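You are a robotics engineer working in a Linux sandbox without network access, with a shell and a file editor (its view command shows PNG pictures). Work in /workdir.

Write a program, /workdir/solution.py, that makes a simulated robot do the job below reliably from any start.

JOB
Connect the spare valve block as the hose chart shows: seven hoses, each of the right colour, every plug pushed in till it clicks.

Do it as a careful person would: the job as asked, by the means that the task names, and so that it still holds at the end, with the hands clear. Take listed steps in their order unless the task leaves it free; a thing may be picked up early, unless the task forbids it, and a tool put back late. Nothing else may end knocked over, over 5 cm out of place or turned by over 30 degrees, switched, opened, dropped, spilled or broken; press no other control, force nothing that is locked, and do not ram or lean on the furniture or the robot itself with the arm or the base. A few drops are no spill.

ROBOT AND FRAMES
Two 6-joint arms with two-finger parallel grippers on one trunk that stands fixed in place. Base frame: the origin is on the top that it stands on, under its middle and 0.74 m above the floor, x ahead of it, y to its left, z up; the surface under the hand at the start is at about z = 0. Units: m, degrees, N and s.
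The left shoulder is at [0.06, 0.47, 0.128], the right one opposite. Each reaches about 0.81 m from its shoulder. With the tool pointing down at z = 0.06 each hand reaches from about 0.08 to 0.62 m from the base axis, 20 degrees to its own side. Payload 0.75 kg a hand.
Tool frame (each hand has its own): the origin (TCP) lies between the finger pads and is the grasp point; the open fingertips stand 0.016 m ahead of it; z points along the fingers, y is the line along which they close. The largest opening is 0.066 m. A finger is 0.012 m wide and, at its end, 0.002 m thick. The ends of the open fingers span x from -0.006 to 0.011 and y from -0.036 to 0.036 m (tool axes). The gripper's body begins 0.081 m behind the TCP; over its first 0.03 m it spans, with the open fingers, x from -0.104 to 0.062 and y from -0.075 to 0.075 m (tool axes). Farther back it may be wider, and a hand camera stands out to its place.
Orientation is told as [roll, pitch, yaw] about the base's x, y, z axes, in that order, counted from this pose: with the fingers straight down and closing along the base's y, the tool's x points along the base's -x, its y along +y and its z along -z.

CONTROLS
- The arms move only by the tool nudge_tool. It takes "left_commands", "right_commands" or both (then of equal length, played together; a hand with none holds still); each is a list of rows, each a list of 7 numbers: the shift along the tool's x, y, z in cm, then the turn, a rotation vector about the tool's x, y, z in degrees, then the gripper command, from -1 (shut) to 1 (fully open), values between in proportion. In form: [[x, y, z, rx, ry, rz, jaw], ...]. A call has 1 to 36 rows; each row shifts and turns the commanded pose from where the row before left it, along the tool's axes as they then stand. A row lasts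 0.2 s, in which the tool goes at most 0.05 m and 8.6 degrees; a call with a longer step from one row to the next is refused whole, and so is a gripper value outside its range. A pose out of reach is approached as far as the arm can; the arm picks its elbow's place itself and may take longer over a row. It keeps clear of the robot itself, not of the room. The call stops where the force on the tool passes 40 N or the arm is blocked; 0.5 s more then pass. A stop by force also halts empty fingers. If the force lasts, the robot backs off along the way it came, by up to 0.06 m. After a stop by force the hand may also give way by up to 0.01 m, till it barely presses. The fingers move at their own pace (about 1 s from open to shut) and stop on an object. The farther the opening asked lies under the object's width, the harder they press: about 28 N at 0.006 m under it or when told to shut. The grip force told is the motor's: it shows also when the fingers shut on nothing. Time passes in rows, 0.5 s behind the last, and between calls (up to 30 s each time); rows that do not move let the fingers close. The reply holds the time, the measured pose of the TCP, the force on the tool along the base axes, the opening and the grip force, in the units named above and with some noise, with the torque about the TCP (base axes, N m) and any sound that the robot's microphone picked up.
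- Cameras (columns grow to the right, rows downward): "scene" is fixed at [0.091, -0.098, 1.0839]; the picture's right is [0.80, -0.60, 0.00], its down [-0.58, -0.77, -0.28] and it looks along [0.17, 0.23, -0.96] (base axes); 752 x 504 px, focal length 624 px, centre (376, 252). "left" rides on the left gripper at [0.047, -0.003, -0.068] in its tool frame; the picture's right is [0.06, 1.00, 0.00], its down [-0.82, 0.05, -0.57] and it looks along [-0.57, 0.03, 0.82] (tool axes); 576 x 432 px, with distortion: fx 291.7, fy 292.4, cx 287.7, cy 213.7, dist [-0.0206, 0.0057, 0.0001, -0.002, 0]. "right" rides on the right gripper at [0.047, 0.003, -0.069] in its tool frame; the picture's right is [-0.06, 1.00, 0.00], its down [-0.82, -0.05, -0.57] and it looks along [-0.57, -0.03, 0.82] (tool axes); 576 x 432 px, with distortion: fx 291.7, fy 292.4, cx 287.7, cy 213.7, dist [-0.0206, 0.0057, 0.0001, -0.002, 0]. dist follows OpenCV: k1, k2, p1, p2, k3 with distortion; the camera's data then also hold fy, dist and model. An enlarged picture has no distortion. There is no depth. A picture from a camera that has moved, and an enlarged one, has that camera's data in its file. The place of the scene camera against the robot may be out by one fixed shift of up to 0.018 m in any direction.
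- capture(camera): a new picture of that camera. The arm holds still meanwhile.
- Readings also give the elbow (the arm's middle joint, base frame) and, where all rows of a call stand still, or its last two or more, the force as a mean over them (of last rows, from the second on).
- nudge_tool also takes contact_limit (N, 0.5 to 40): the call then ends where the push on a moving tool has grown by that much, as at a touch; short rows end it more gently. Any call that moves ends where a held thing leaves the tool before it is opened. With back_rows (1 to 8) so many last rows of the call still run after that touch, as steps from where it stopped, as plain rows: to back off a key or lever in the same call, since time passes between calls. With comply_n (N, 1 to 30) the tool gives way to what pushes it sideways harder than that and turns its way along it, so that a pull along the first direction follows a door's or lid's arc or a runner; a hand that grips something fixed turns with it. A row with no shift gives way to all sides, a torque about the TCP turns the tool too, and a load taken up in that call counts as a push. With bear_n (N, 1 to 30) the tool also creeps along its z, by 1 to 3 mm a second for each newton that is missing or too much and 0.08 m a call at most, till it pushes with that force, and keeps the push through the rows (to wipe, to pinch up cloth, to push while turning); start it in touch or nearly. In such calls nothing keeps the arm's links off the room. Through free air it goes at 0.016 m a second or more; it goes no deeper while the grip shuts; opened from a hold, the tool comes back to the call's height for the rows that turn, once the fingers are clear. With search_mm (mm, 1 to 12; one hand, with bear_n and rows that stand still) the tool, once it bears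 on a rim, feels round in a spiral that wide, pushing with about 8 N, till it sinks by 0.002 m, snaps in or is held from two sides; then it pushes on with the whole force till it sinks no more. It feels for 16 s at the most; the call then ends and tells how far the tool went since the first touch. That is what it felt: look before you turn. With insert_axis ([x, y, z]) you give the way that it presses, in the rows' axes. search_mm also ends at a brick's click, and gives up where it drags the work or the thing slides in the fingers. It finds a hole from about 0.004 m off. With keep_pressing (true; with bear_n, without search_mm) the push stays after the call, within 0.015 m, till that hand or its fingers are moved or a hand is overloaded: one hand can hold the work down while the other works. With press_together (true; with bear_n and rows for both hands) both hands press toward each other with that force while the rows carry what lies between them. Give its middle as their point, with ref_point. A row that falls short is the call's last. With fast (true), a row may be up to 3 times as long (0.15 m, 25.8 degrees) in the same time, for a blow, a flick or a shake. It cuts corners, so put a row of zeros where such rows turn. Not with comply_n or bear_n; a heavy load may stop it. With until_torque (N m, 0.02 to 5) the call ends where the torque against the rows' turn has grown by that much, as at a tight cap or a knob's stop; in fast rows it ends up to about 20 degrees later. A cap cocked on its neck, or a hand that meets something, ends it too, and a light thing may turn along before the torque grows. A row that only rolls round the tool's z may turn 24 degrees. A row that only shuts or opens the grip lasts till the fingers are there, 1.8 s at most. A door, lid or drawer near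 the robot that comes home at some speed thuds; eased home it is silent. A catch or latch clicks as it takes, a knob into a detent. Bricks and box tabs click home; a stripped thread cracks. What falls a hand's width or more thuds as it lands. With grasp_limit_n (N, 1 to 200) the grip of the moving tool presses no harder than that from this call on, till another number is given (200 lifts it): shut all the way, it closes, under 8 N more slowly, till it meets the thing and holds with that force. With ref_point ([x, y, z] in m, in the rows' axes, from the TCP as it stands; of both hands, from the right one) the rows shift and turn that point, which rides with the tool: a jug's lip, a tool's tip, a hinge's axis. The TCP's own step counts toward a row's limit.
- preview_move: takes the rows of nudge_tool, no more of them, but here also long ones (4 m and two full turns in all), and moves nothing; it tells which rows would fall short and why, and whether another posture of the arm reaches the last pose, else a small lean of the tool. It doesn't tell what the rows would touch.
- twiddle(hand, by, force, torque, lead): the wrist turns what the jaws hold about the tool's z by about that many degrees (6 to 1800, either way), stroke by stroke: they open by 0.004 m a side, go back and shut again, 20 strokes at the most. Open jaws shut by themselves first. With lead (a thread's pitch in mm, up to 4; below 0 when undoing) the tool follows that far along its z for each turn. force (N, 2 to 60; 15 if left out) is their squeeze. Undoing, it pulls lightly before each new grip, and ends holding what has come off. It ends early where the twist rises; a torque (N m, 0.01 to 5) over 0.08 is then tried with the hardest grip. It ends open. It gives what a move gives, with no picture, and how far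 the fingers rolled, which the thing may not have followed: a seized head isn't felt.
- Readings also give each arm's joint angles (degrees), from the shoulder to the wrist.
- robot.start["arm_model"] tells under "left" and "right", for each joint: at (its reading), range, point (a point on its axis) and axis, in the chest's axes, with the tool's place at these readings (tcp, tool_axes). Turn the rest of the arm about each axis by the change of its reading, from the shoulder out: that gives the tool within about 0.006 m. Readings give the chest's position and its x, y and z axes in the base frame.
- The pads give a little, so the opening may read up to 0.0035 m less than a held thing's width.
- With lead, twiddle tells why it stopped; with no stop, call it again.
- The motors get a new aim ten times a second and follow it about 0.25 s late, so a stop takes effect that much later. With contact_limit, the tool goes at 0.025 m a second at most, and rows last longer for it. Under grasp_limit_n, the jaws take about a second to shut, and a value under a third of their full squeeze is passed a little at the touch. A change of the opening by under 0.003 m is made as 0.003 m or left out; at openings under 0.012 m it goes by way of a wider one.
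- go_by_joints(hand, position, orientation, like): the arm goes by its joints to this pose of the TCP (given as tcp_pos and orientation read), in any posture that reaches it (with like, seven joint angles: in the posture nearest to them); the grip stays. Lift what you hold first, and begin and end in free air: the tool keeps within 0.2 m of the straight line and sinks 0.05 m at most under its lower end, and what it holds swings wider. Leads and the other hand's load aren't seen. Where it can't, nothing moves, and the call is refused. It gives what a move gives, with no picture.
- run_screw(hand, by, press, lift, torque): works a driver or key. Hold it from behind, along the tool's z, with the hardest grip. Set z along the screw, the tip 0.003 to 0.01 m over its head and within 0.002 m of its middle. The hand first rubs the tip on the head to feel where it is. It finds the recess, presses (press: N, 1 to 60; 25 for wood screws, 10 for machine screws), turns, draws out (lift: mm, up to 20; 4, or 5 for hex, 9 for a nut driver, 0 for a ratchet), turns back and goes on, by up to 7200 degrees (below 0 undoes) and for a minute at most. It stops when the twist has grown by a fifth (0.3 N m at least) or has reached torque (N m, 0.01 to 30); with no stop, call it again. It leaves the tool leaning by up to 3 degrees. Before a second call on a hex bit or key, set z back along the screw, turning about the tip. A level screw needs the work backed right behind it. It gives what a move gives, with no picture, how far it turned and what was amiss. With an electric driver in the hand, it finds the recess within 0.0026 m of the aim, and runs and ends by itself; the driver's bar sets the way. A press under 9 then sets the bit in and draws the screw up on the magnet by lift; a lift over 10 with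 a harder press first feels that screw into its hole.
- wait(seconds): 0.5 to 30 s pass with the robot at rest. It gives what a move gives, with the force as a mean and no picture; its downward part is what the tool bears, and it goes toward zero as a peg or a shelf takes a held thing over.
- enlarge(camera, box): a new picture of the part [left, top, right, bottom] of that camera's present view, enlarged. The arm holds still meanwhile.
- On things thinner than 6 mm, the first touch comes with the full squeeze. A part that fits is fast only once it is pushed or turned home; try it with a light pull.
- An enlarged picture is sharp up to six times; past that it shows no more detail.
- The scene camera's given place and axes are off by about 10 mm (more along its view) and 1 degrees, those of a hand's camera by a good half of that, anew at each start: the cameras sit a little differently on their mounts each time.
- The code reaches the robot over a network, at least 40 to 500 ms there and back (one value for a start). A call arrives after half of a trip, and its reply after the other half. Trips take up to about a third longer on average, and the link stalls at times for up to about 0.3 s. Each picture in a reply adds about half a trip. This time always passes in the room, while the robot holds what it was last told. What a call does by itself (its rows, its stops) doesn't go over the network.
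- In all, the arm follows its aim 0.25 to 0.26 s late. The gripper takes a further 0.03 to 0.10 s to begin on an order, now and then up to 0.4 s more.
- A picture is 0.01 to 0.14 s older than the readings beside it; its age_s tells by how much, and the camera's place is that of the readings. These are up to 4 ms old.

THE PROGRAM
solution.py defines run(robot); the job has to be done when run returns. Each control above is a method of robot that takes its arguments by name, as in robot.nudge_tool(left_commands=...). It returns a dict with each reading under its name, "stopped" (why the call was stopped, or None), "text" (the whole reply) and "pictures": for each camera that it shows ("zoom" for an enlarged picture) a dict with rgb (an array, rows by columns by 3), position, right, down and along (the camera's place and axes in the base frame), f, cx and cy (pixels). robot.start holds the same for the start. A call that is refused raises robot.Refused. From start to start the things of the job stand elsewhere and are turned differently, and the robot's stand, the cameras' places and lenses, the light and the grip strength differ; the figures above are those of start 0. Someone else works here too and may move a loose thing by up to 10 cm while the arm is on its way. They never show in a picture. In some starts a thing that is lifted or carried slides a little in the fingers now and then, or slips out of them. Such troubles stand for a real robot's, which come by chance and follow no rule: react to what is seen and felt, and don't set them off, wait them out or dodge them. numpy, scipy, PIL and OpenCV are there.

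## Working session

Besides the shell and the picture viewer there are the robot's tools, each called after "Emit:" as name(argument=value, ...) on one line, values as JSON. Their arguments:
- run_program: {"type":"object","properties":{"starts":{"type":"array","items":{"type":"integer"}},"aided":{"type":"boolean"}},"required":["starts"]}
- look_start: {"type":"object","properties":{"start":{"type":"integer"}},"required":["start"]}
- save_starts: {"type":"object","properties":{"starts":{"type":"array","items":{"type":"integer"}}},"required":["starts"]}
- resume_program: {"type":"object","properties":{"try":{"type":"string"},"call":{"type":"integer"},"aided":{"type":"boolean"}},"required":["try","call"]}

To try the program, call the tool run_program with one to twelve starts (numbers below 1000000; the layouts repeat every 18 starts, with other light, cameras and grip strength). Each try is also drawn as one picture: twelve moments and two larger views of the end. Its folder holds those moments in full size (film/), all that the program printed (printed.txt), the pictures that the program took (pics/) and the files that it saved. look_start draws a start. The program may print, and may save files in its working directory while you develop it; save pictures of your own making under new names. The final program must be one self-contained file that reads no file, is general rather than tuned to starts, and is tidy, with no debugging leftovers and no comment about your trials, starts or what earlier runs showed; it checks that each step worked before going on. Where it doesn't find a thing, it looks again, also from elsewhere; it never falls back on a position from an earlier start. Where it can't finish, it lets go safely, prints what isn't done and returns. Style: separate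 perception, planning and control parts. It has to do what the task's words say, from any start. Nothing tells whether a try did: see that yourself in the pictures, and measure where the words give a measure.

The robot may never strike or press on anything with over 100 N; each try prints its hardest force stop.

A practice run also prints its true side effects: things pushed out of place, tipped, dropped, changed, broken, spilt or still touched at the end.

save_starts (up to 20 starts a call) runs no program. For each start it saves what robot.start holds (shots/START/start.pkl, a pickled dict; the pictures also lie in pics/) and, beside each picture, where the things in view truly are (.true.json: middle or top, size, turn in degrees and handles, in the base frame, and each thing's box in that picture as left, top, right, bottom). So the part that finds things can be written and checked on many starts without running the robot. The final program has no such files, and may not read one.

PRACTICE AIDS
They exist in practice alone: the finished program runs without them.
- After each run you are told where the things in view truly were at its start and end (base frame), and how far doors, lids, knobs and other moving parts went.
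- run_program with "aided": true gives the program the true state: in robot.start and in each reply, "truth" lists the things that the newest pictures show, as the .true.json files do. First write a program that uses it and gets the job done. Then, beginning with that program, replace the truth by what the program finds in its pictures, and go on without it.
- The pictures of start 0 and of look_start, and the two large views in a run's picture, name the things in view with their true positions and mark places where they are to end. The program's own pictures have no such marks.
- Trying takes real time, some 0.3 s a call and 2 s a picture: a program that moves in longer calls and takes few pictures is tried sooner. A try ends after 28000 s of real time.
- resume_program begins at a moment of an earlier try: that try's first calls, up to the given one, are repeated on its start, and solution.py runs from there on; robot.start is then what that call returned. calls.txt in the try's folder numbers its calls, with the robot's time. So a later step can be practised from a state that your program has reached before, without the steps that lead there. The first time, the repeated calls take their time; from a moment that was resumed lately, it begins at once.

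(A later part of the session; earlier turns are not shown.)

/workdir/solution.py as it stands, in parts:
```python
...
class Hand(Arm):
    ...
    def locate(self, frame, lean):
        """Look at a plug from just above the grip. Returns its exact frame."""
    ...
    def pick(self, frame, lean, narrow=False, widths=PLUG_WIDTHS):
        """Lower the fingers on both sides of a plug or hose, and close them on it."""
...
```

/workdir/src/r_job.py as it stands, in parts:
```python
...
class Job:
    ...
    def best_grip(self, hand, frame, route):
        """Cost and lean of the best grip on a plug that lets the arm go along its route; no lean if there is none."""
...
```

View /workdir/v/a.png

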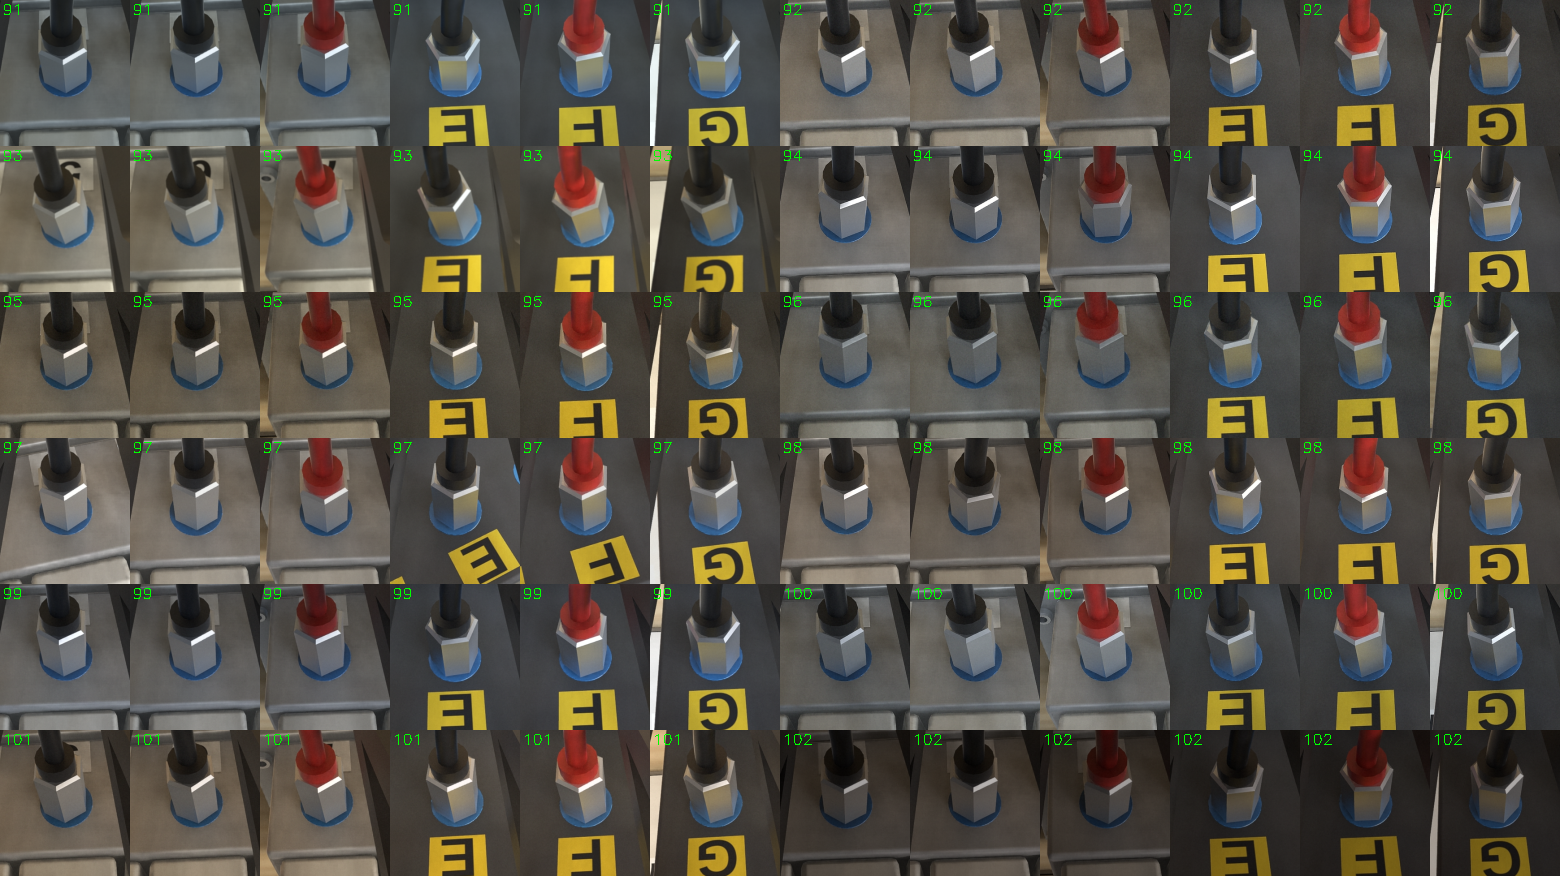

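```bash
cd /workdir; md5sum solution.py final_057.py; wc -l solution.py; ls src; grep -n "lean" src/*.py | head -80
```

```text
8baee33188296e99eea007398eeb1277  solution.py
8baee33188296e99eea007398eeb1277  final_057.py
1832 solution.py
0_head.txt
a_geometry.py
b_view.py
c_block.py
d_plugs.py
e_fit.py
f_trace.py
g_chart.py
k_plan.py
m_kin.py
n_arm.py
p_hand.py
r_job.py
src/g_chart.py:48:def chart_inks(view, origin, step, lean):
src/g_chart.py:51:    down = turn(step * np.radians(-lean)) @ -unit(up)
src/g_chart.py:68:    for lean in range(10, 45):
src/g_chart.py:69:        inks = chart_inks(view, *row, lean)
src/k_plan.py:19:def grip_pose(lean):
src/k_plan.py:21:    height = 0.005 * np.cos(np.radians(lean)) + 0.0074 * np.sin(np.radians(lean)) - 0.0066
src/k_plan.py:22:    return pose([-0.004, 0.0, height], euler(0, -lean, 0) @ TOOL_DOWN) @ pose([0, 0, -0.011])
src/p_hand.py:125:    def locate(self, frame, lean):
src/p_hand.py:128:        self.go(HOVER @ frame @ grip_pose(lean), still=2)
src/p_hand.py:138:    def pick(self, frame, lean, narrow=False, widths=PLUG_WIDTHS):
src/p_hand.py:140:        target = frame @ grip_pose(lean)
src/p_hand.py:150:        self.held = inverse(grip_pose(lean))
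src/r_job.py:67:        """Cost and lean of the best grip on a plug that lets the arm go along its route; no lean if there is none."""
src/r_job.py:72:        for rank, lean in enumerate(LEANS):
src/r_job.py:73:            tool = frame @ grip_pose(lean)
src/r_job.py:75:            carried = hand.along(route(frame), inverse(grip_pose(lean)))
src/r_job.py:77:                options.append((0.1 * rank + 2 * ramp(room, 0.025, 0.006), lean))
src/r_job.py:80:    def lean_for(self, hand, frame, route):
src/r_job.py:81:        lean = self.best_grip(hand, frame, route)[1]
src/r_job.py:82:        if lean is None:
src/r_job.py:84:        return lean
src/r_job.py:91:        cost, lean = self.best_grip(hand, target.frame, route)
src/r_job.py:92:        return np.inf if lean is None and isinstance(target, Drag) else cost + 1.2 * self.misses_at(target)
src/r_job.py:133:        lean = self.lean_for(hand, drag.frame, drag.route)
src/r_job.py:134:        hand.travel(HOVER @ drag.frame @ grip_pose(lean))
src/r_job.py:135:        hand.pick(drag.frame, lean, narrow=drag.crowding > 0.3, widths=HOSE_WIDTHS)
src/r_job.py:145:        lean = self.lean_for(hand, frame, route)
src/r_job.py:146:        frame = hand.locate(frame, lean)
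src/r_job.py:147:        hand.pick(frame, lean, narrow=crowding >= (0.3, 0.7, 0.0)[missed % 3])
```

```bash
cd /workdir; cat src/r_job.py; cat src/p_hand.py
```

```text
# ----------------------------------------------------------------------------
# The job
# ----------------------------------------------------------------------------

# Places to survey the table from, in groups; a later group is used only if the earlier ones leave no good choice.
HOSE_VIEWS = ([(0.25, 0.16), (0.26, 0.29)], [(0.27, 0.42)], [(0.2, 0.23), (0.4, 0.24), (0.4, 0.37)],
              [(0.3, 0.53), (0.26, 0.03)])
TAIL_VIEWS = ([(0.23, 0.12), (0.23, 0.23)], [(0.28, 0.34), (0.28, 0.01), (0.32, 0.17)])
ATTEMPTS = 5


class Job:
    """The order of the work, and what is known of the ports: which plugs are home and which only started."""

    def __init__(self, robot):
        self.robot = robot
        self.hands = [Hand(robot, "left"), Hand(robot, "right")]
        self.active = self.hands[0]
        self.chart = {}
        self.home, self.started = set(), {}
        self.last_seen, self.misses, self.route = {}, [], []

    @property
    def filled(self):
        return self.home | set(self.started)

    def use(self, hand):
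        """Make this the working hand, with the other one out of its way."""
        if hand is not self.active:
            self.active.park()
            self.active = hand
        if hand.block is None:
            hand.calibrate()

    def hand_for(self, lower):
        return self.hands[int(PORTS[lower][1] + PORTS[self.chart[lower][0]][1] < 0)]

    def prepare(self):
        """Calibrate both hands while the block is bare, and read the chart with whichever camera can."""
        for hand in self.hands[::-1]:
            try:
                self.use(hand)
                self.chart = self.chart or next(filter(None, map(read_chart, hand.chart_views())), {})
            except Setback as setback:
                print(f"preparing the {hand.side} hand: {setback}")
        if not self.chart:
            self.active.park()
            self.chart = read_chart(View(self.robot.capture(camera="scene")["pictures"]["scene"])) or {}

    def look_for(self, hand, views, choose):
        """Survey the table, from more places if need be, till a choice can be made among its plugs."""
        survey = Survey(hand.block, self.filled)
        roots = {port: colour for port, (upper, colour) in self.chart.items()
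                 if port in self.filled and upper not in self.filled}
        for places in views:
            for place in places:
                hand.survey(survey, *place)
            tails, free = sort_plugs(survey, roots, self.last_seen)
            for port, plug in tails.items():
                self.last_seen[port] = apply(inverse(hand.block), plug.centre) if plug.score else np.inf
            cost, plug = min(choose(survey, tails, free), key=lambda option: option[0], default=(np.inf, None))
            if cost < (np.inf if places is views[-1] else 1.2 + 0.6 * views.index(places)):
                return plug
        raise Setback("no plug was found that the hand can take")

    def best_grip(self, hand, frame, route):
        """Cost and lean of the best grip on a plug that lets the arm go along its route; no lean if there is none."""
        above = hand.chain.within_reach(viewing_pose(frame, hand.block, self.filled))
        if clearance(above, hand.block, self.filled) < 0.006:
            return np.inf, None
        options = [(DOUBTFUL, None)]
        for rank, lean in enumerate(LEANS):
            tool = frame @ grip_pose(lean)
            room = min(clearance(place, hand.block, self.filled) for place in (HOVER @ tool, tool))
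            carried = hand.along(route(frame), inverse(grip_pose(lean)))
            if room > 0.006 and np.isfinite(hand.ease(above, HOVER @ tool, tool, *carried)):
                options.append((0.1 * rank + 2 * ramp(room, 0.025, 0.006), lean))
        return min(options, key=lambda option: option[0])

    def lean_for(self, hand, frame, route):
        lean = self.best_grip(hand, frame, route)[1]
        if lean is None:
            raise Setback("the hand has no room to take hold")
        return lean

    def misses_at(self, plug):
        return sum(np.linalg.norm(place - plug.centre) < 0.02 for place in self.misses)

    def grip_cost(self, hand, target, route):
        """How hard a plug or a place on a hose is to take. A plug may turn out to have room when seen closely."""
        cost, lean = self.best_grip(hand, target.frame, route)
        return np.inf if lean is None and isinstance(target, Drag) else cost + 1.2 * self.misses_at(target)

    def fetch_hose(self, hand, port):
        """Take a free hose of the port's colour by one plug, and lay it out before the port."""
        ports = [name for name in self.chart if self.hand_for(name) is hand]
        mouth, tail = hand.mouth(port), tail_places(hand.block, ports, hand.sign)[port]

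        def wanted(survey, _, free):
            return [(hose_cost(survey, plug, hand.sign), plug) for plug in free if plug.colour == self.chart[port][1]]
        self.fetch(hand, HOSE_VIEWS, wanted, lambda frame: laying_route(frame, mouth, tail, hand))
        self.route = rising_route(mouth)

    def fetch_tail(self, hand, lower):
        """Take the loose end of the hose in a lower port, and bring it round to its upper port."""
        root, mouth = seated_frame(hand.block, lower), hand.mouth(self.chart[lower][0])

        def wanted(_, tails, __):
            return [(0.0 if tails[lower].score else np.inf, tails[lower])] if lower in tails else []
        self.fetch(hand, TAIL_VIEWS, wanted, lambda frame: looping_route(frame, root, mouth, hand))

    def fetch(self, hand, views, wanted, route):
        """Carry the best of the wanted plugs along a route; if none can be gripped, shift a hose first."""
        def plugs(*sight):
            return [(cost + self.grip_cost(hand, plug, route), plug) for cost, plug in wanted(*sight)]

        def plugs_or_drags(survey, tails, free):
            options = plugs(survey, tails, free)
            if any(cost < LAST_RESORT for cost, _ in options):
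                return options
            drags = [Drag(survey, plug, tails.values(), steps, about, hand.sign) for _, plug in options
                     for steps in (3, 6, 11, 15, 20) for about in (0, 180)]
            return options + [(drag.cost + self.grip_cost(hand, drag, drag.route), drag) for drag in drags]
        choice = self.look_for(hand, views, plugs_or_drags)
        if isinstance(choice, Drag):
            self.drag(hand, choice)
            choice = self.look_for(hand, views, plugs)
        self.take(hand, choice, route)

    def drag(self, hand, drag):
        """Shift a hose whose plugs cannot be gripped where they lie."""
        self.misses.append(drag.centre)
        lean = self.lean_for(hand, drag.frame, drag.route)
        hand.travel(HOVER @ drag.frame @ grip_pose(lean))
        hand.pick(drag.frame, lean, narrow=drag.crowding > 0.3, widths=HOSE_WIDTHS)
        self.route = [drag.frame] + drag.route(drag.frame)
        hand.go(*hand.along(self.route[1:], hand.held), still=1, shift=0.015)
        hand.let_go()

    def take(self, hand, plug, route):
        """Pick a plug up and carry it along its route."""
        missed = self.misses_at(plug)
        self.misses.append(plug.centre)
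        frame, crowding = hand.sight(plug, self.filled)
        lean = self.lean_for(hand, frame, route)
        frame = hand.locate(frame, lean)
        hand.pick(frame, lean, narrow=crowding >= (0.3, 0.7, 0.0)[missed % 3])
        self.misses.pop()
        self.route = [pose(0.005 * UP) @ frame] + route(frame)
        hand.carry(*hand.along(self.route[1:], hand.held), still=1)

    def connect(self, lower, port):
        """One attempt to get a plug of the hose that belongs to a lower port home in one of its two ports."""
        hand = self.hand_for(lower)
        try:
            self.use(hand)
            if port in self.started:
                hand.return_to(self.started[port][0])
            else:
                (self.fetch_hose if port == lower else self.fetch_tail)(hand, lower)
                self.started[port] = hand.start_plug(hand.rolled(hand.mouth(port)))
            hand.push_home(*self.started[port])
            self.home.add(port)
            hand.confirm(self.started.pop(port)[0])
            hand.let_go()
        except Setback as setback:
            print(f"port {port}: {setback}")
            if isinstance(setback, FellOut):
                self.started.pop(port, None)
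                self.home.discard(port)
            self.recover()

    def recover(self):
        """Take what the working hand still holds back to the start of its route, let go and lift the hand clear."""
        hand = self.active
        try:
            hand.relax()
            if hand.holding:
                plug = hand.tool @ hand.held
                nearest = np.argmin([np.linalg.norm(frame[:3, 3] - plug[:3, 3]) for frame in self.route])
                drawn = pose(-0.03 * plug[:3, 0] * (nearest > 0)) @ hand.tool
                hand.go(drawn, *hand.along(self.route[nearest::-1], hand.held), still=1, shift=0.03)
        except Setback as setback:
            print(f"putting a plug down: {setback}")
        try:
            hand.let_go()
        except Setback as setback:
            print(f"lifting the hand: {setback}")

    def work(self):
        """Fill the lower row, then the upper one, each hand from the middle of the block outward."""
        lowers = sorted(self.chart, key=lambda name: (-self.hand_for(name).sign, abs(PORTS[name][1])))
        uppers = sorted(lowers, key=lambda name: (self.hand_for(name).sign, abs(PORTS[self.chart[name][0]][1])))
        steps = 2 * [(lower, lower) for lower in lowers] + 2 * [(lower, self.chart[lower][0]) for lower in uppers]
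        for lower, port in 2 * steps:
            for _ in range(ATTEMPTS):
                if port not in self.home and (port == lower or lower in self.home):
                    self.connect(lower, port)

    def finish(self):
        """Withdraw the working hand and tell what is left undone."""
        for _ in range(2):
            try:
                self.active.park()
                break
            except Setback as setback:
                print(f"withdrawing the hand: {setback}")
                self.recover()
        if not self.chart:
            print("Not done: the hose chart could not be read, so no hose is connected.")
        elif self.home != set(PORTS):
            print("Not done: no plug is home in port " + ", ".join(sorted(set(PORTS) - self.home)) + ".")
        else:
            hoses = [f"{lower}-{upper} {colour}" for lower, (upper, colour) in self.chart.items()]
            print("Done: " + ", ".join(hoses) + ".")


def run(robot):
    job = Job(robot)
    try:
        job.prepare()
        job.work()
    except (Setback, robot.Refused, ValueError, cv2.error) as error:
        print(f"The work had to stop: {error}")
        job.recover()
    job.finish()
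# ----------------------------------------------------------------------------
# Control: what one hand does with a plug
# ----------------------------------------------------------------------------

TRAVEL_HEIGHT = 0.17
PICK_GAP, NARROW_GAP, RELEASE_GAP, HOSE_GAP = 0.027, 0.0215, 0.026, 0.0068
PLUG_WIDTHS, HOSE_WIDTHS = (0.0119, 0.0175), (0.002, 0.0085)
STARTED_DEPTH, HOME_DEPTH, FULL_DEPTH = 0.0035, 0.0127, 0.0135
PUSH_POSE = pose([-0.015, 0, -0.003]) @ grip_pose(18.0)
SHOVES = (20.0, 26.0, 32.0, 32.0)

# Tool position, roll, pitch and yaw for the left hand: in the base frame for the search, else in the block's.
SEARCH_VIEWS = (([0.24, 0.10, 0.16], 0, -50, -22), ([0.22, 0.03, 0.14], 0, -45, 0), ([0.22, -0.02, 0.14], -10, -30, 0),
                ([0.2, 0.15, 0.2], 0, -35, -35), ([0.2, 0.08, 0.2], 0, -60, -10), ([0.2, 0.2, 0.2], 0, -55, 0))
BLOCK_VIEWS = (([-0.14, 0.15, 0.09], 0, -20, -40), ([-0.11, 0.06, 0.14], 0, -8, 0), ([-0.09, 0.03, 0.08], -20, -35, 0),
               ([-0.12, 0.05, 0.06], 10, -40, 20), ([-0.14, 0.04, 0.1], 0, -45, -5))
CHART_VIEWS = (([-0.07, 0.08, 0.26], 0, -57, -12), ([-0.11, 0.02, 0.27], 0, -57, 0), ([-0.1, 0.17, 0.25], 0, -60, -25))


def camera_pose(position, roll, pitch, yaw, sign):
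    """A tool pose given for the left hand, mirrored for the right one."""
    return pose(np.multiply(position, [1, sign, 1]), euler(roll * sign, pitch, yaw * sign) @ TOOL_DOWN)


def at_depth(mouth, depth):
    """The frame of a plug whose tip is so deep in a port."""
    return mouth @ pose([depth - STEM_TIP, 0, 0])


def depth_in(mouth, plug):
    return apply(inverse(mouth) @ plug, [STEM_TIP, 0, 0])[0]


class FellOut(Setback):
    """A plug that had been started in a port is no longer in it."""


class Hand(Arm):
    """An arm that knows where the block is (`block`) and how a plug sits in its fingers (`held`)."""

    def __init__(self, robot, side):
        super().__init__(robot, side)
        self.block = None
        self.held = None

    @property
    def holding(self):
        return self.held is not None and self.gap > HOSE_WIDTHS[0]

    @property
    def holding_plug(self):
        return self.holding and self.gap > HOSE_WIDTHS[1]

    def overhead(self, tool):
        return self.chain.within_reach(pose(max(0.0, TRAVEL_HEIGHT - tool[2, 3]) * UP) @ tool)

    def travel(self, target, still=2):
        """Go to a pose by way of a height that clears the block, through the middle of the arm's range if need be."""
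        up, over = self.overhead(self.tool), self.overhead(target)
        try:
            self.go(up, over, target, still=still)
        except OutOfReach:
            self.go(up, camera_pose([0.28, 0.25, 0.22], 0, 0, -60, self.sign), over, target, still=still)

    def park(self):
        self.travel(camera_pose([0.2, 0.42, 0.3], 0, 0, -20, self.sign), still=0)

    def calibrate(self):
        """Find the block, then learn the arm's errors from several views of it."""
        calibration = Calibration(self)
        for position, *angles in SEARCH_VIEWS:
            target = camera_pose(position, *angles, self.sign)
            if not calibration.sightings and np.isfinite(self.ease(target)):
                self.go(target, still=2)
                calibration.add(self.look())
        if not calibration.sightings:
            raise Setback("the valve block was not found")
        for position, *angles in BLOCK_VIEWS:
            targets = (calibration.block @ camera_pose(np.add(position, [0, aside, 0]), *angles, self.sign)
                       for aside in np.arange(0, 0.11, 0.02))
            target = next((target for target in targets if self.ease(target) > 0), None)
            if target is not None and len(calibration.sightings) < 5:
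                self.go(target, still=2)
                calibration.add(self.look())
        if len(calibration.sightings) < 3:
            raise Setback("too few views of the valve block")
        self.block = calibration.block

    def ease(self, *waypoints):
        """Degrees by which the elbow stays more bent than 40 at the last waypoint; very low if out of reach."""
        try:
            return np.degrees(self.solve(waypoints, 0.06, 20.0)[-1][ELBOW]) - 40.0
        except OutOfReach:
            return -np.inf

    def mouth(self, port):
        return self.block @ pose(PORTS[port])

    def survey(self, survey, place, aside):
        """Add a view of the strip of table whose outer edge lies this far to the hand's side of the block's middle."""
        self.jaw = 1.0
        aside += self.block[1, 3] * self.sign - 0.045
        self.travel(self.chain.within_reach(camera_pose([place, aside, 0.25], 0, 0, -90, self.sign)))
        survey.add(self.look())

    def chart_views(self):
        for position, *angles in CHART_VIEWS:
            target = self.block @ camera_pose(position, *angles, self.sign)
            if self.ease(target) > -20:
                self.travel(target)
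                yield self.look()

    def sight(self, plug, filled):
        """Look at a plug again from above, as it may be moved or raised. Returns its frame and how crowded it lies."""
        self.travel(self.chain.within_reach(viewing_pose(plug.frame, self.block, filled)))
        near = Survey(self.block, filled)
        near.add(self.look(), 0.2)
        offsets = [np.linalg.norm(p.centre - plug.centre) + 0.0004 * abs(wrap(p.yaw - plug.yaw))
                   if p.colour == plug.colour and p.score > 0.6 else np.inf for p in near.plugs]
        if min(offsets, default=np.inf) > 0.03:
            raise Setback("the plug is no longer where it was seen")
        plug = near.plugs[int(np.argmin(offsets))]
        return fit_loose_plug(self.zoom(plug.centre, 0.04), plug.frame), near.crowding(plug.frame)

    def locate(self, frame, lean):
        """Look at a plug from just above the grip. Returns its exact frame."""
        self.jaw = jaw_for(PICK_GAP)
        self.go(HOVER @ frame @ grip_pose(lean), still=2)
        view = self.zoom(frame[:3, 3], 0.035)
        fitted, quality = fit_plug(view, inverse(view.camera) @ frame, LYING_SPREAD)
        if quality < GOOD_FIT:
            raise Setback("the plug's outline was not found")
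        frame = unrolled(view.camera @ fitted)
        if frame[2, 3] < PLUG_HEIGHT + 0.003:
            return level(np.r_[frame[:2, 3], max(frame[2, 3], PLUG_HEIGHT)], heading(frame[:3, 0]))
        return frame

    def pick(self, frame, lean, narrow=False, widths=PLUG_WIDTHS):
        """Lower the fingers on both sides of a plug or hose, and close them on it."""
        target = frame @ grip_pose(lean)
        self.jaw = jaw_for(NARROW_GAP if narrow else PICK_GAP)
        self.go(pose(0.025 * UP) @ target, still=3, shift=0.01)
        stopped = self.creep([pose(height * UP) @ target for height in (0.017, 0.012, 0.004, 0.0005, 0.0005)])
        if stopped or np.linalg.norm(difference(self.tool, target)[:3]) > 0.006:
            raise Setback("the fingers did not get down to their place")
        self.grip(0.0)
        self.send([], still=1)
        if not widths[0] < self.gap < widths[1]:
            raise Setback(f"the fingers closed to an unexpected {self.gap * 1000:.1f} mm")
        self.held = inverse(grip_pose(lean))

    def along(self, route, held):
        """The tool poses that take a plug, held in this way, along a route as nearly as the arm can."""
        return [self.chain.within_reach(frame @ inverse(held)) for frame in route]

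    def carry(self, *tools, still=0, shift=0.03):
        self.go(*tools, still=still, shift=shift)
        if not self.holding_plug:
            raise Setback("the plug has left the fingers")

    def examine(self, mouth, guess, spread):
        """A close picture of a plug at a port. Returns the port's frame and the plug's as they are seen."""
        view = self.zoom(apply(guess, [0.012, 0, 0]), 0.033)
        port = inverse(view.camera) @ unrolled(mouth)
        if self.held is None and port_is_empty(view, port):
            raise FellOut("the plug is not in the port")
        fitted, quality = fit_plug(view, inverse(view.camera) @ guess, spread, max(0.0, depth_in(mouth, guess)))
        if quality < GOOD_FIT:
            raise Setback("the plug's outline was not found at the port")
        ring = fit_ring(view, port)
        if ring is not None:
            mouth = pose((view.camera @ ring)[:3, 3], mouth[:3, :3])
        return mouth, unrolled(view.camera @ fitted, guess[:3, 2])

    def rolled(self, mouth):
        """A port's frame with the least roll about its axis that leaves the arm bent enough to push."""
        mouths = [mouth @ level([0, 0, 0], 0, -roll * self.sign) for roll in range(0, 26, 5)]
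        eases = [self.ease(m @ pose([-0.06, 0, 0.06]) @ inverse(self.held), m @ inverse(self.held)) for m in mouths]
        return mouths[np.argmax(np.minimum(eases, 8.0))]

    def start_plug(self, mouth):
        """Line the held plug up with a port and slide its stem in. Returns the port's frame and the depth."""
        self.clicked = False
        for height in (0.0, 0.0007, -0.0007, 0.0):
            self.carry(at_depth(mouth, -0.035) @ inverse(self.held), shift=0.015)
            for _ in range(3):
                self.carry(at_depth(mouth, -0.018) @ inverse(self.held), still=2, shift=0.012)
                before = self.held
                mouth, _ = self.check_hold(mouth)
                if np.linalg.norm(difference(self.held, before)[3:]) < np.radians(8):
                    break
            self.slide_in(mouth @ pose(height * UP))
            if self.clicked:
                return mouth, FULL_DEPTH
            mouth, plug = self.check_hold(mouth)
            off_axis = np.linalg.norm(apply(inverse(mouth) @ plug, [HEX_HALF, 0, 0])[1:])
            if depth_in(mouth, plug) > STARTED_DEPTH and off_axis < 0.0025:
                return mouth, depth_in(mouth, plug)
        raise Setback("the plug did not enter the port")

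    def check_hold(self, mouth):
        """Measure how the plug sits in the fingers. Returns the port's frame and the plug's."""
        if not self.holding_plug:
            raise Setback("the plug has left the fingers")
        mouth, plug = self.examine(mouth, self.tool @ self.held, HELD_SPREAD)
        self.held = inverse(self.tool) @ plug
        return mouth, plug

    def slide_in(self, mouth):
        """Push the stem gently into the port, as far as the seal."""
        depths = (-0.013, -0.009, -0.006, -0.0035, -0.0015)
        stopped = self.creep([at_depth(mouth, depth) @ inverse(self.held) for depth in depths])
        for step in range(0 if stopped else 14):
            stopped = self.press(mouth, apply(self.held, [0.012, 0, 0]), 1.2, 0.001)
            depth = depth_in(mouth, self.tool @ self.held)
            if stopped or depth > 0.0065 or np.linalg.norm(self.force) > 33 or (step > 8 and depth < 0.002):
                break
        self.relax()

    def return_to(self, mouth):
        """Bring the empty hand back behind a plug that has been started in a port."""
        self.grip(RELEASE_GAP)
        self.travel(at_depth(mouth, -0.002) @ PUSH_POSE)
        self.clicked = False

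    def inspect(self, mouth, depth):
        """Let go of a plug that is about so deep in a port and look at it. Returns the port's frame and the plug's."""
        self.held = None
        self.grip(RELEASE_GAP)
        self.go(at_depth(mouth, depth - 0.009) @ PUSH_POSE, still=1, shift=0.01)
        return self.examine(mouth, at_depth(mouth, depth), PORT_SPREAD)

    def push_collar(self, mouth, plug, shove):
        """Take the hose loosely behind a plug's collar and push on the collar, ever harder, till there is a click."""
        collar = apply(plug, [COLLAR_END, 0, 0])
        contact = pose(collar, mouth[:3, :3]) @ pose([-COLLAR_END, 0, 0]) @ PUSH_POSE
        self.creep([pose(-0.005 * mouth[:3, 0]) @ contact])
        self.grip(HOSE_GAP)
        self.creep([pose(-back * mouth[:3, 0]) @ contact for back in (0.002, 0.0)])
        point = apply(inverse(self.tool), collar) * [1, 0, 1]
        for step in range(10):
            blocked = self.press(mouth, point, 3.5, 0.0) and not self.lost_hold
            if blocked or self.clicked or (step > 1 and np.linalg.norm(self.force) > 26):
                break
        if not blocked and not self.clicked:
            self.press(mouth, point, shove, 0.003)
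        self.relax()

    def push_home(self, mouth, depth):
        """Push a started plug in till it clicks, or till it is seen at its full depth after several pushes."""
        for pushes, shove in enumerate(SHOVES):
            if self.clicked:
                return
            mouth, plug = self.inspect(mouth, depth)
            depth = depth_in(mouth, plug)
            if depth > HOME_DEPTH and pushes > 1:
                return
            self.push_collar(mouth, plug, shove)
        if not self.clicked:
            raise Setback("the plug did not click home")

    def confirm(self, mouth):
        """Check that a plug that has clicked is all the way in, and push it on if it is not."""
        mouth, plug = self.inspect(mouth, FULL_DEPTH)
        for shove in (5.0, SHOVES[0]):
            if depth_in(mouth, plug) <= HOME_DEPTH:
                self.clicked = False
                self.push_collar(mouth, plug, shove)
                mouth, plug = self.inspect(mouth, FULL_DEPTH)
        if depth_in(mouth, plug) <= HOME_DEPTH:
            raise Setback("the plug has clicked and goes no deeper, but it is not seen at its full depth")

    def let_go(self):
        """Open the fingers a little and draw them out of whatever lies around them."""
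        self.held = None
        self.grip(max(RELEASE_GAP, self.gap))
        tool = self.tool
        drawn = pose(-0.025 * unit(tool[:3, 2] * [0, 1, 1])) @ tool
        self.go(*map(self.chain.within_reach, (drawn, pose(0.07 * UP) @ tool)), shift=0.02)
```

```bash
cd /workdir; cat src/0_head.txt; cat src/k_plan.py; cat build.py; ls dev; ls | head -80
```

```text
"""Connects the valve block as its hose chart shows.

Each hand finds the block, calibrates itself against it and serves its own side. Every hose is first plugged into its
lower port and laid out on the table; then its loose end is brought round to the upper port. A plug is lined up with
its port by close pictures, slid in, and pushed by its collar till it clicks.
"""

# ----------------------------------------------------------------------------
# Planning
# ----------------------------------------------------------------------------

LEANS = (22.0, 14.0, 30.0)
HOVER = pose(0.045 * UP)
HANG_HEIGHT, HANG_REACH = 0.26, 0.12
POST_RADIUS, POST_ROOM = 0.05, 0.13
DRAG_LENGTH = 0.06
DOUBTFUL, LAST_RESORT = 2.4, 3.6  # costs of a choice
GRIPPER_POINTS = np.vstack([
    box_corners((-0.002, 0.007), (-0.015, 0.015), [0.016]),
    box_corners((-0.014, 0.014), (-0.03, 0.03), [-0.025]),
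    box_corners((-0.03, 0.03), np.linspace(-0.075, 0.075, 5), (-0.078, -0.11)),
    box_corners((0.035, 0.062), (-0.025, 0.0, 0.025), (-0.068, -0.11)),
    box_corners((-0.06, -0.12), (-0.03, 0.0, 0.03), (-0.1, -0.145))])


def grip_pose(lean):
    """The tool in the frame of the plug that it holds: fingers on the hexagon's rear half, just off the table."""
    height = 0.005 * np.cos(np.radians(lean)) + 0.0074 * np.sin(np.radians(lean)) - 0.0066
    return pose([-0.004, 0.0, height], euler(0, -lean, 0) @ TOOL_DOWN) @ pose([0, 0, -0.011])


def clearance(tool, block, filled):
    """The gripper's distance from the block and its plugs, the boards behind it and the robot's post."""
    points = apply(tool, GRIPPER_POINTS)
    local = apply(inverse(block), points)
    gaps = [np.linalg.norm(local - np.clip(local, part.min(0), part.max(0)), axis=1) for part in solids(filled)]
    gaps.append(np.maximum(0.115 - local[:, 0], local[:, 2] - 0.24))
    gaps.append(np.hypot(points[:, 0], points[:, 1]) - np.where(points[:, 2] < 0.1, POST_RADIUS, 0.03))
    return float(np.min(gaps))


def viewing_pose(plug, block, filled):
    """A tool pose for looking down on a plug: above it, or as little behind it as there is room for."""
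    tools = [pose(0.11 * UP) @ plug @ pose([-back, 0, 0]) @ grip_pose(0.0) for back in (0.0, 0.03, 0.06, 0.09)]
    return max(tools, key=lambda tool: min(0.012, clearance(tool, block, filled)))


def tail_places(block, ports, sign):
    """Where the loose ends of hoses plugged into these ports are to lie: fanned out, clear of the post."""
    places, last = {}, None
    for port in sorted(ports, key=lambda name: PORTS[name][1] * sign):
        root = apply(block, PORTS[port] - [HEX_HALF, 0, 0])
        for angle in np.arange(5.0, 60.0):
            place = root + (PLUG_TO_PLUG - 0.01) * direction(180 - angle * sign)
            clear = np.hypot(*place[:2]) > POST_ROOM and place[1] * sign > 0.04
            if clear and (last is None or (place[1] - last[1]) * sign > 0.045):
                break
        places[port] = last = place * [1, 1, 0]
    return places


def laying_route(start, mouth, tail, arm):
    """Plug poses that lift a hose till it hangs, turn it about its loose end, set that down and draw it to a port."""
    forward = unit((mouth[:3, 3] - tail) * [1, 1, 0])
    first, last = arm.unwound(start), heading(forward)
    ground, back = start[:3, 3] * [1, 1, 0], -direction(first)
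    top = ground + back * (0.14 if back[0] < 0 and ground[0] > mouth[0, 3] else 0.03) + HANG_HEIGHT * UP
    end = np.minimum(top + HANG_REACH * back, [mouth[0, 3] - 0.05, np.inf, 0.0])
    route = [level(ground + (top - ground) * [0.2, 0.2, 0.45], first), level(top, first)]
    for part in np.linspace(0, 1, 5):
        yaw = first + (last - first) * part
        route.append(level(end + (tail - end) * part + HANG_REACH * direction(yaw) + HANG_HEIGHT * UP, yaw))
    return route + [level(tail + 0.125 * forward + 0.21 * UP, last), level(tail + 0.2 * forward + 0.12 * UP, last)]


def rising_route(mouth):
    """Plug poses from the table up to a place before a lower port."""
    return [level(apply(mouth, [-0.11, 0, 0]) * [1, 1, 0] + height * UP, 0.0) for height in (0.012, 0.05)]


def looping_route(start, root, mouth, arm):
    """Plug poses that bring a hose's loose end up and round to an upper port, with slack all the way."""
    first = arm.unwound(start)
    anchor = apply(root, [-0.03, 0, 0])
    aside = [0, -0.015 * arm.sign, 0]
    turning = np.array([anchor[0] - 0.13, (anchor[1] + start[1, 3]) / 2, anchor[2] + 0.09])
    if abs(first) < 60 or start[0, 3] > turning[0]:
        return [level(np.r_[start[:2, 3], 0.13], first), level(apply(mouth, [-0.1, 0, 0.03]), 0.0)]
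    return [level(start[:3, 3] + (anchor - start[:3, 3]) * [0.2, 0.2, 0] + 0.06 * UP, first * 0.92),
            level(turning, first * 0.62), level(apply(mouth, np.add([-0.16, 0, 0.035], aside)), first * 0.33),
            level(apply(mouth, [-0.1, 0, 0.025]), first * 0.08)]


def drag_moves(plug):
    """Ways to move a hose's end by some centimetres: about its other end if that is in a port, else any way."""
    if not plug.root:
        return [pose(DRAG_LENGTH * direction(angle)) for angle in range(0, 360, 30)]
    pivot = plug.root.collar
    angle = np.degrees(DRAG_LENGTH / max(0.1, np.linalg.norm(plug.centre - pivot)))
    return [level(pivot, angle * part) @ pose(-pivot) for part in (-1.5, -1.15, -0.8, 0.8, 1.15, 1.5)]


class Drag:
    """A way to free the loose or the nearer plug of a hose: take the hose so many steps behind it and draw it aside."""

    def __init__(self, survey, plug, others, steps, about, sign):
        def among_others(point, near):
            return ramp(min((other.distance(point) for other in others if other is not plug), default=1.0), near, 0.012)
        course = plug.course if plug.root or plug.course[0, 0] < plug.course[-1, 0] else plug.course[::-1]
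        self.centre = np.r_[course[steps, :2], PLUG_HEIGHT - 0.001]
        self.frame = level(self.centre, heading(course[steps - 2] - course[steps + 2]) + about)
        self.crowding = survey.crowding(self.frame)
        self.cost = LAST_RESORT + 1.5 * self.crowding + 3 * among_others(self.centre, 0.02) + 0.04 * steps
        end = level(np.r_[course[0, :2], PLUG_HEIGHT], heading(course[0] - course[2])) @ pose([-COLLAR_END, 0, 0])
        lane = np.array([0.2, survey.block[1, 3] + 0.18 * sign, 0.0])

        def cost(move):
            place = (move @ end)[:3, 3]
            crossing = max(among_others(point, 0.03) for point in apply(move, course[::2]))
            hindrance = survey.crowding(move @ end) + among_others(place, 0.04) + 1.5 * crossing
            return hindrance + 4 * np.linalg.norm(place - lane)
        self.move = min(drag_moves(plug), key=cost)

    def route(self, start):
        return [pose(0.025 * UP) @ start] + [pose(height * UP) @ self.move @ start for height in (0.025, 0.003)]


def hose_cost(survey, plug, sign):
    """How unwelcome a free hose's end is: better near, in the open and of the hose that is most in the way."""
    farther, aside = plug.centre[0] - plug.course[-1, 0], (plug.course[:, 1] * sign).min()
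    return (1.5 * ramp(survey.crowding(plug.frame), 0.2, 0.7) + 0.8 * ramp(farther, -0.1, 0.1)
            + 3.0 * max(0.0, aside - 0.1) + 2.0 * (0.95 - plug.score))
import glob,sys
parts=[open(f).read().strip('\n') for f in sorted(glob.glob('/workdir/src/[a-y]_*.py'))]
head=open('/workdir/src/0_head.txt').read()
open('/workdir/solution.py','w').write(head+'\n\n\n'.join(parts)+'\n')
__pycache__
aimscan.py
aimtrack.py
an1.py
an2.py
an3.py
base0.py
base1.py
cal1.py
cal2.py
calrep.py
campos.py
clicks.py
data.py
depths.py
driver.py
dropper.py
ed.py
endcheck.py
exp.py
fitpics.py
gaps.py
h2.py
h3.py
h4.py
h5.py
h6.py
heldcases.py
jc.py
jfit.py
jl.py
jplot.py
keys.py
kin.py
leads.py
lib.py
margins.py
miss.py
miss2.py
miss3.py
mont.py
pairs.py
pairs2.py
pairs3.py
pairs4.py
pairs5.py
plot.py
reach.py
ref.pkl
regress.py
resumer.py
seatcheck.py
slides.py
spy.py
stats.py
stops.py
surv.py
surv2.py
t1.py
t10.py
t11.py
t12.py
t13.py
t14.py
t15.py
t16.py
t17.py
t18.py
t19.py
t2.py
t20.py
t21.py
t22.py
t23.py
t24.py
t25.py
t26.py
t27.py
t28.py
t29.py
t3.py
t30.py
t31.py
t32.py
t33.py
t34.py
t35.py
t4.py
t5.py
t6.py
t7.py
t8.py
t9.py
build.py
dev
final_039.py
final_057.py
pics
runs
shots
solution.py
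src
src_031
src_032
src_038b
src_047
src_051
src_054
src_056
start0
v
```

```bash
cd /workdir; python - <<'E'
p='src/r_job.py'
s=open(p).read()
old="""        frame = hand.locate(frame, lean)
        hand.pick(frame, lean, narrow=crowding"""
new="""        frame = hand.locate(frame, lean)
        lean = self.best_grip(hand, frame, route)[1] or lean
        hand.pick(frame, lean, narrow=crowding"""
assert s.count(old)==1
open(p,'w').write(s.replace(old,new))
E
python build.py; python -m py_compile solution.py && diff solution.py final_057.py; md5sum solution.py; cp solution.py final_058.py; cp -r src src_058; df -h /workdir | tail -1; ls runs | tail -15
```

```text
1753d1752
<         lean = self.best_grip(hand, frame, route)[1] or lean
c26b4a8fb960b9c245f2a4512aa46e83  solution.py
/dev/vda        252G   37G   46G  45% /
055_start89
055_start90
056_start84
057_start100
057_start101
057_start102
057_start91
057_start92
057_start93
057_start94
057_start95
057_start96
057_start97
057_start98
057_start99
```

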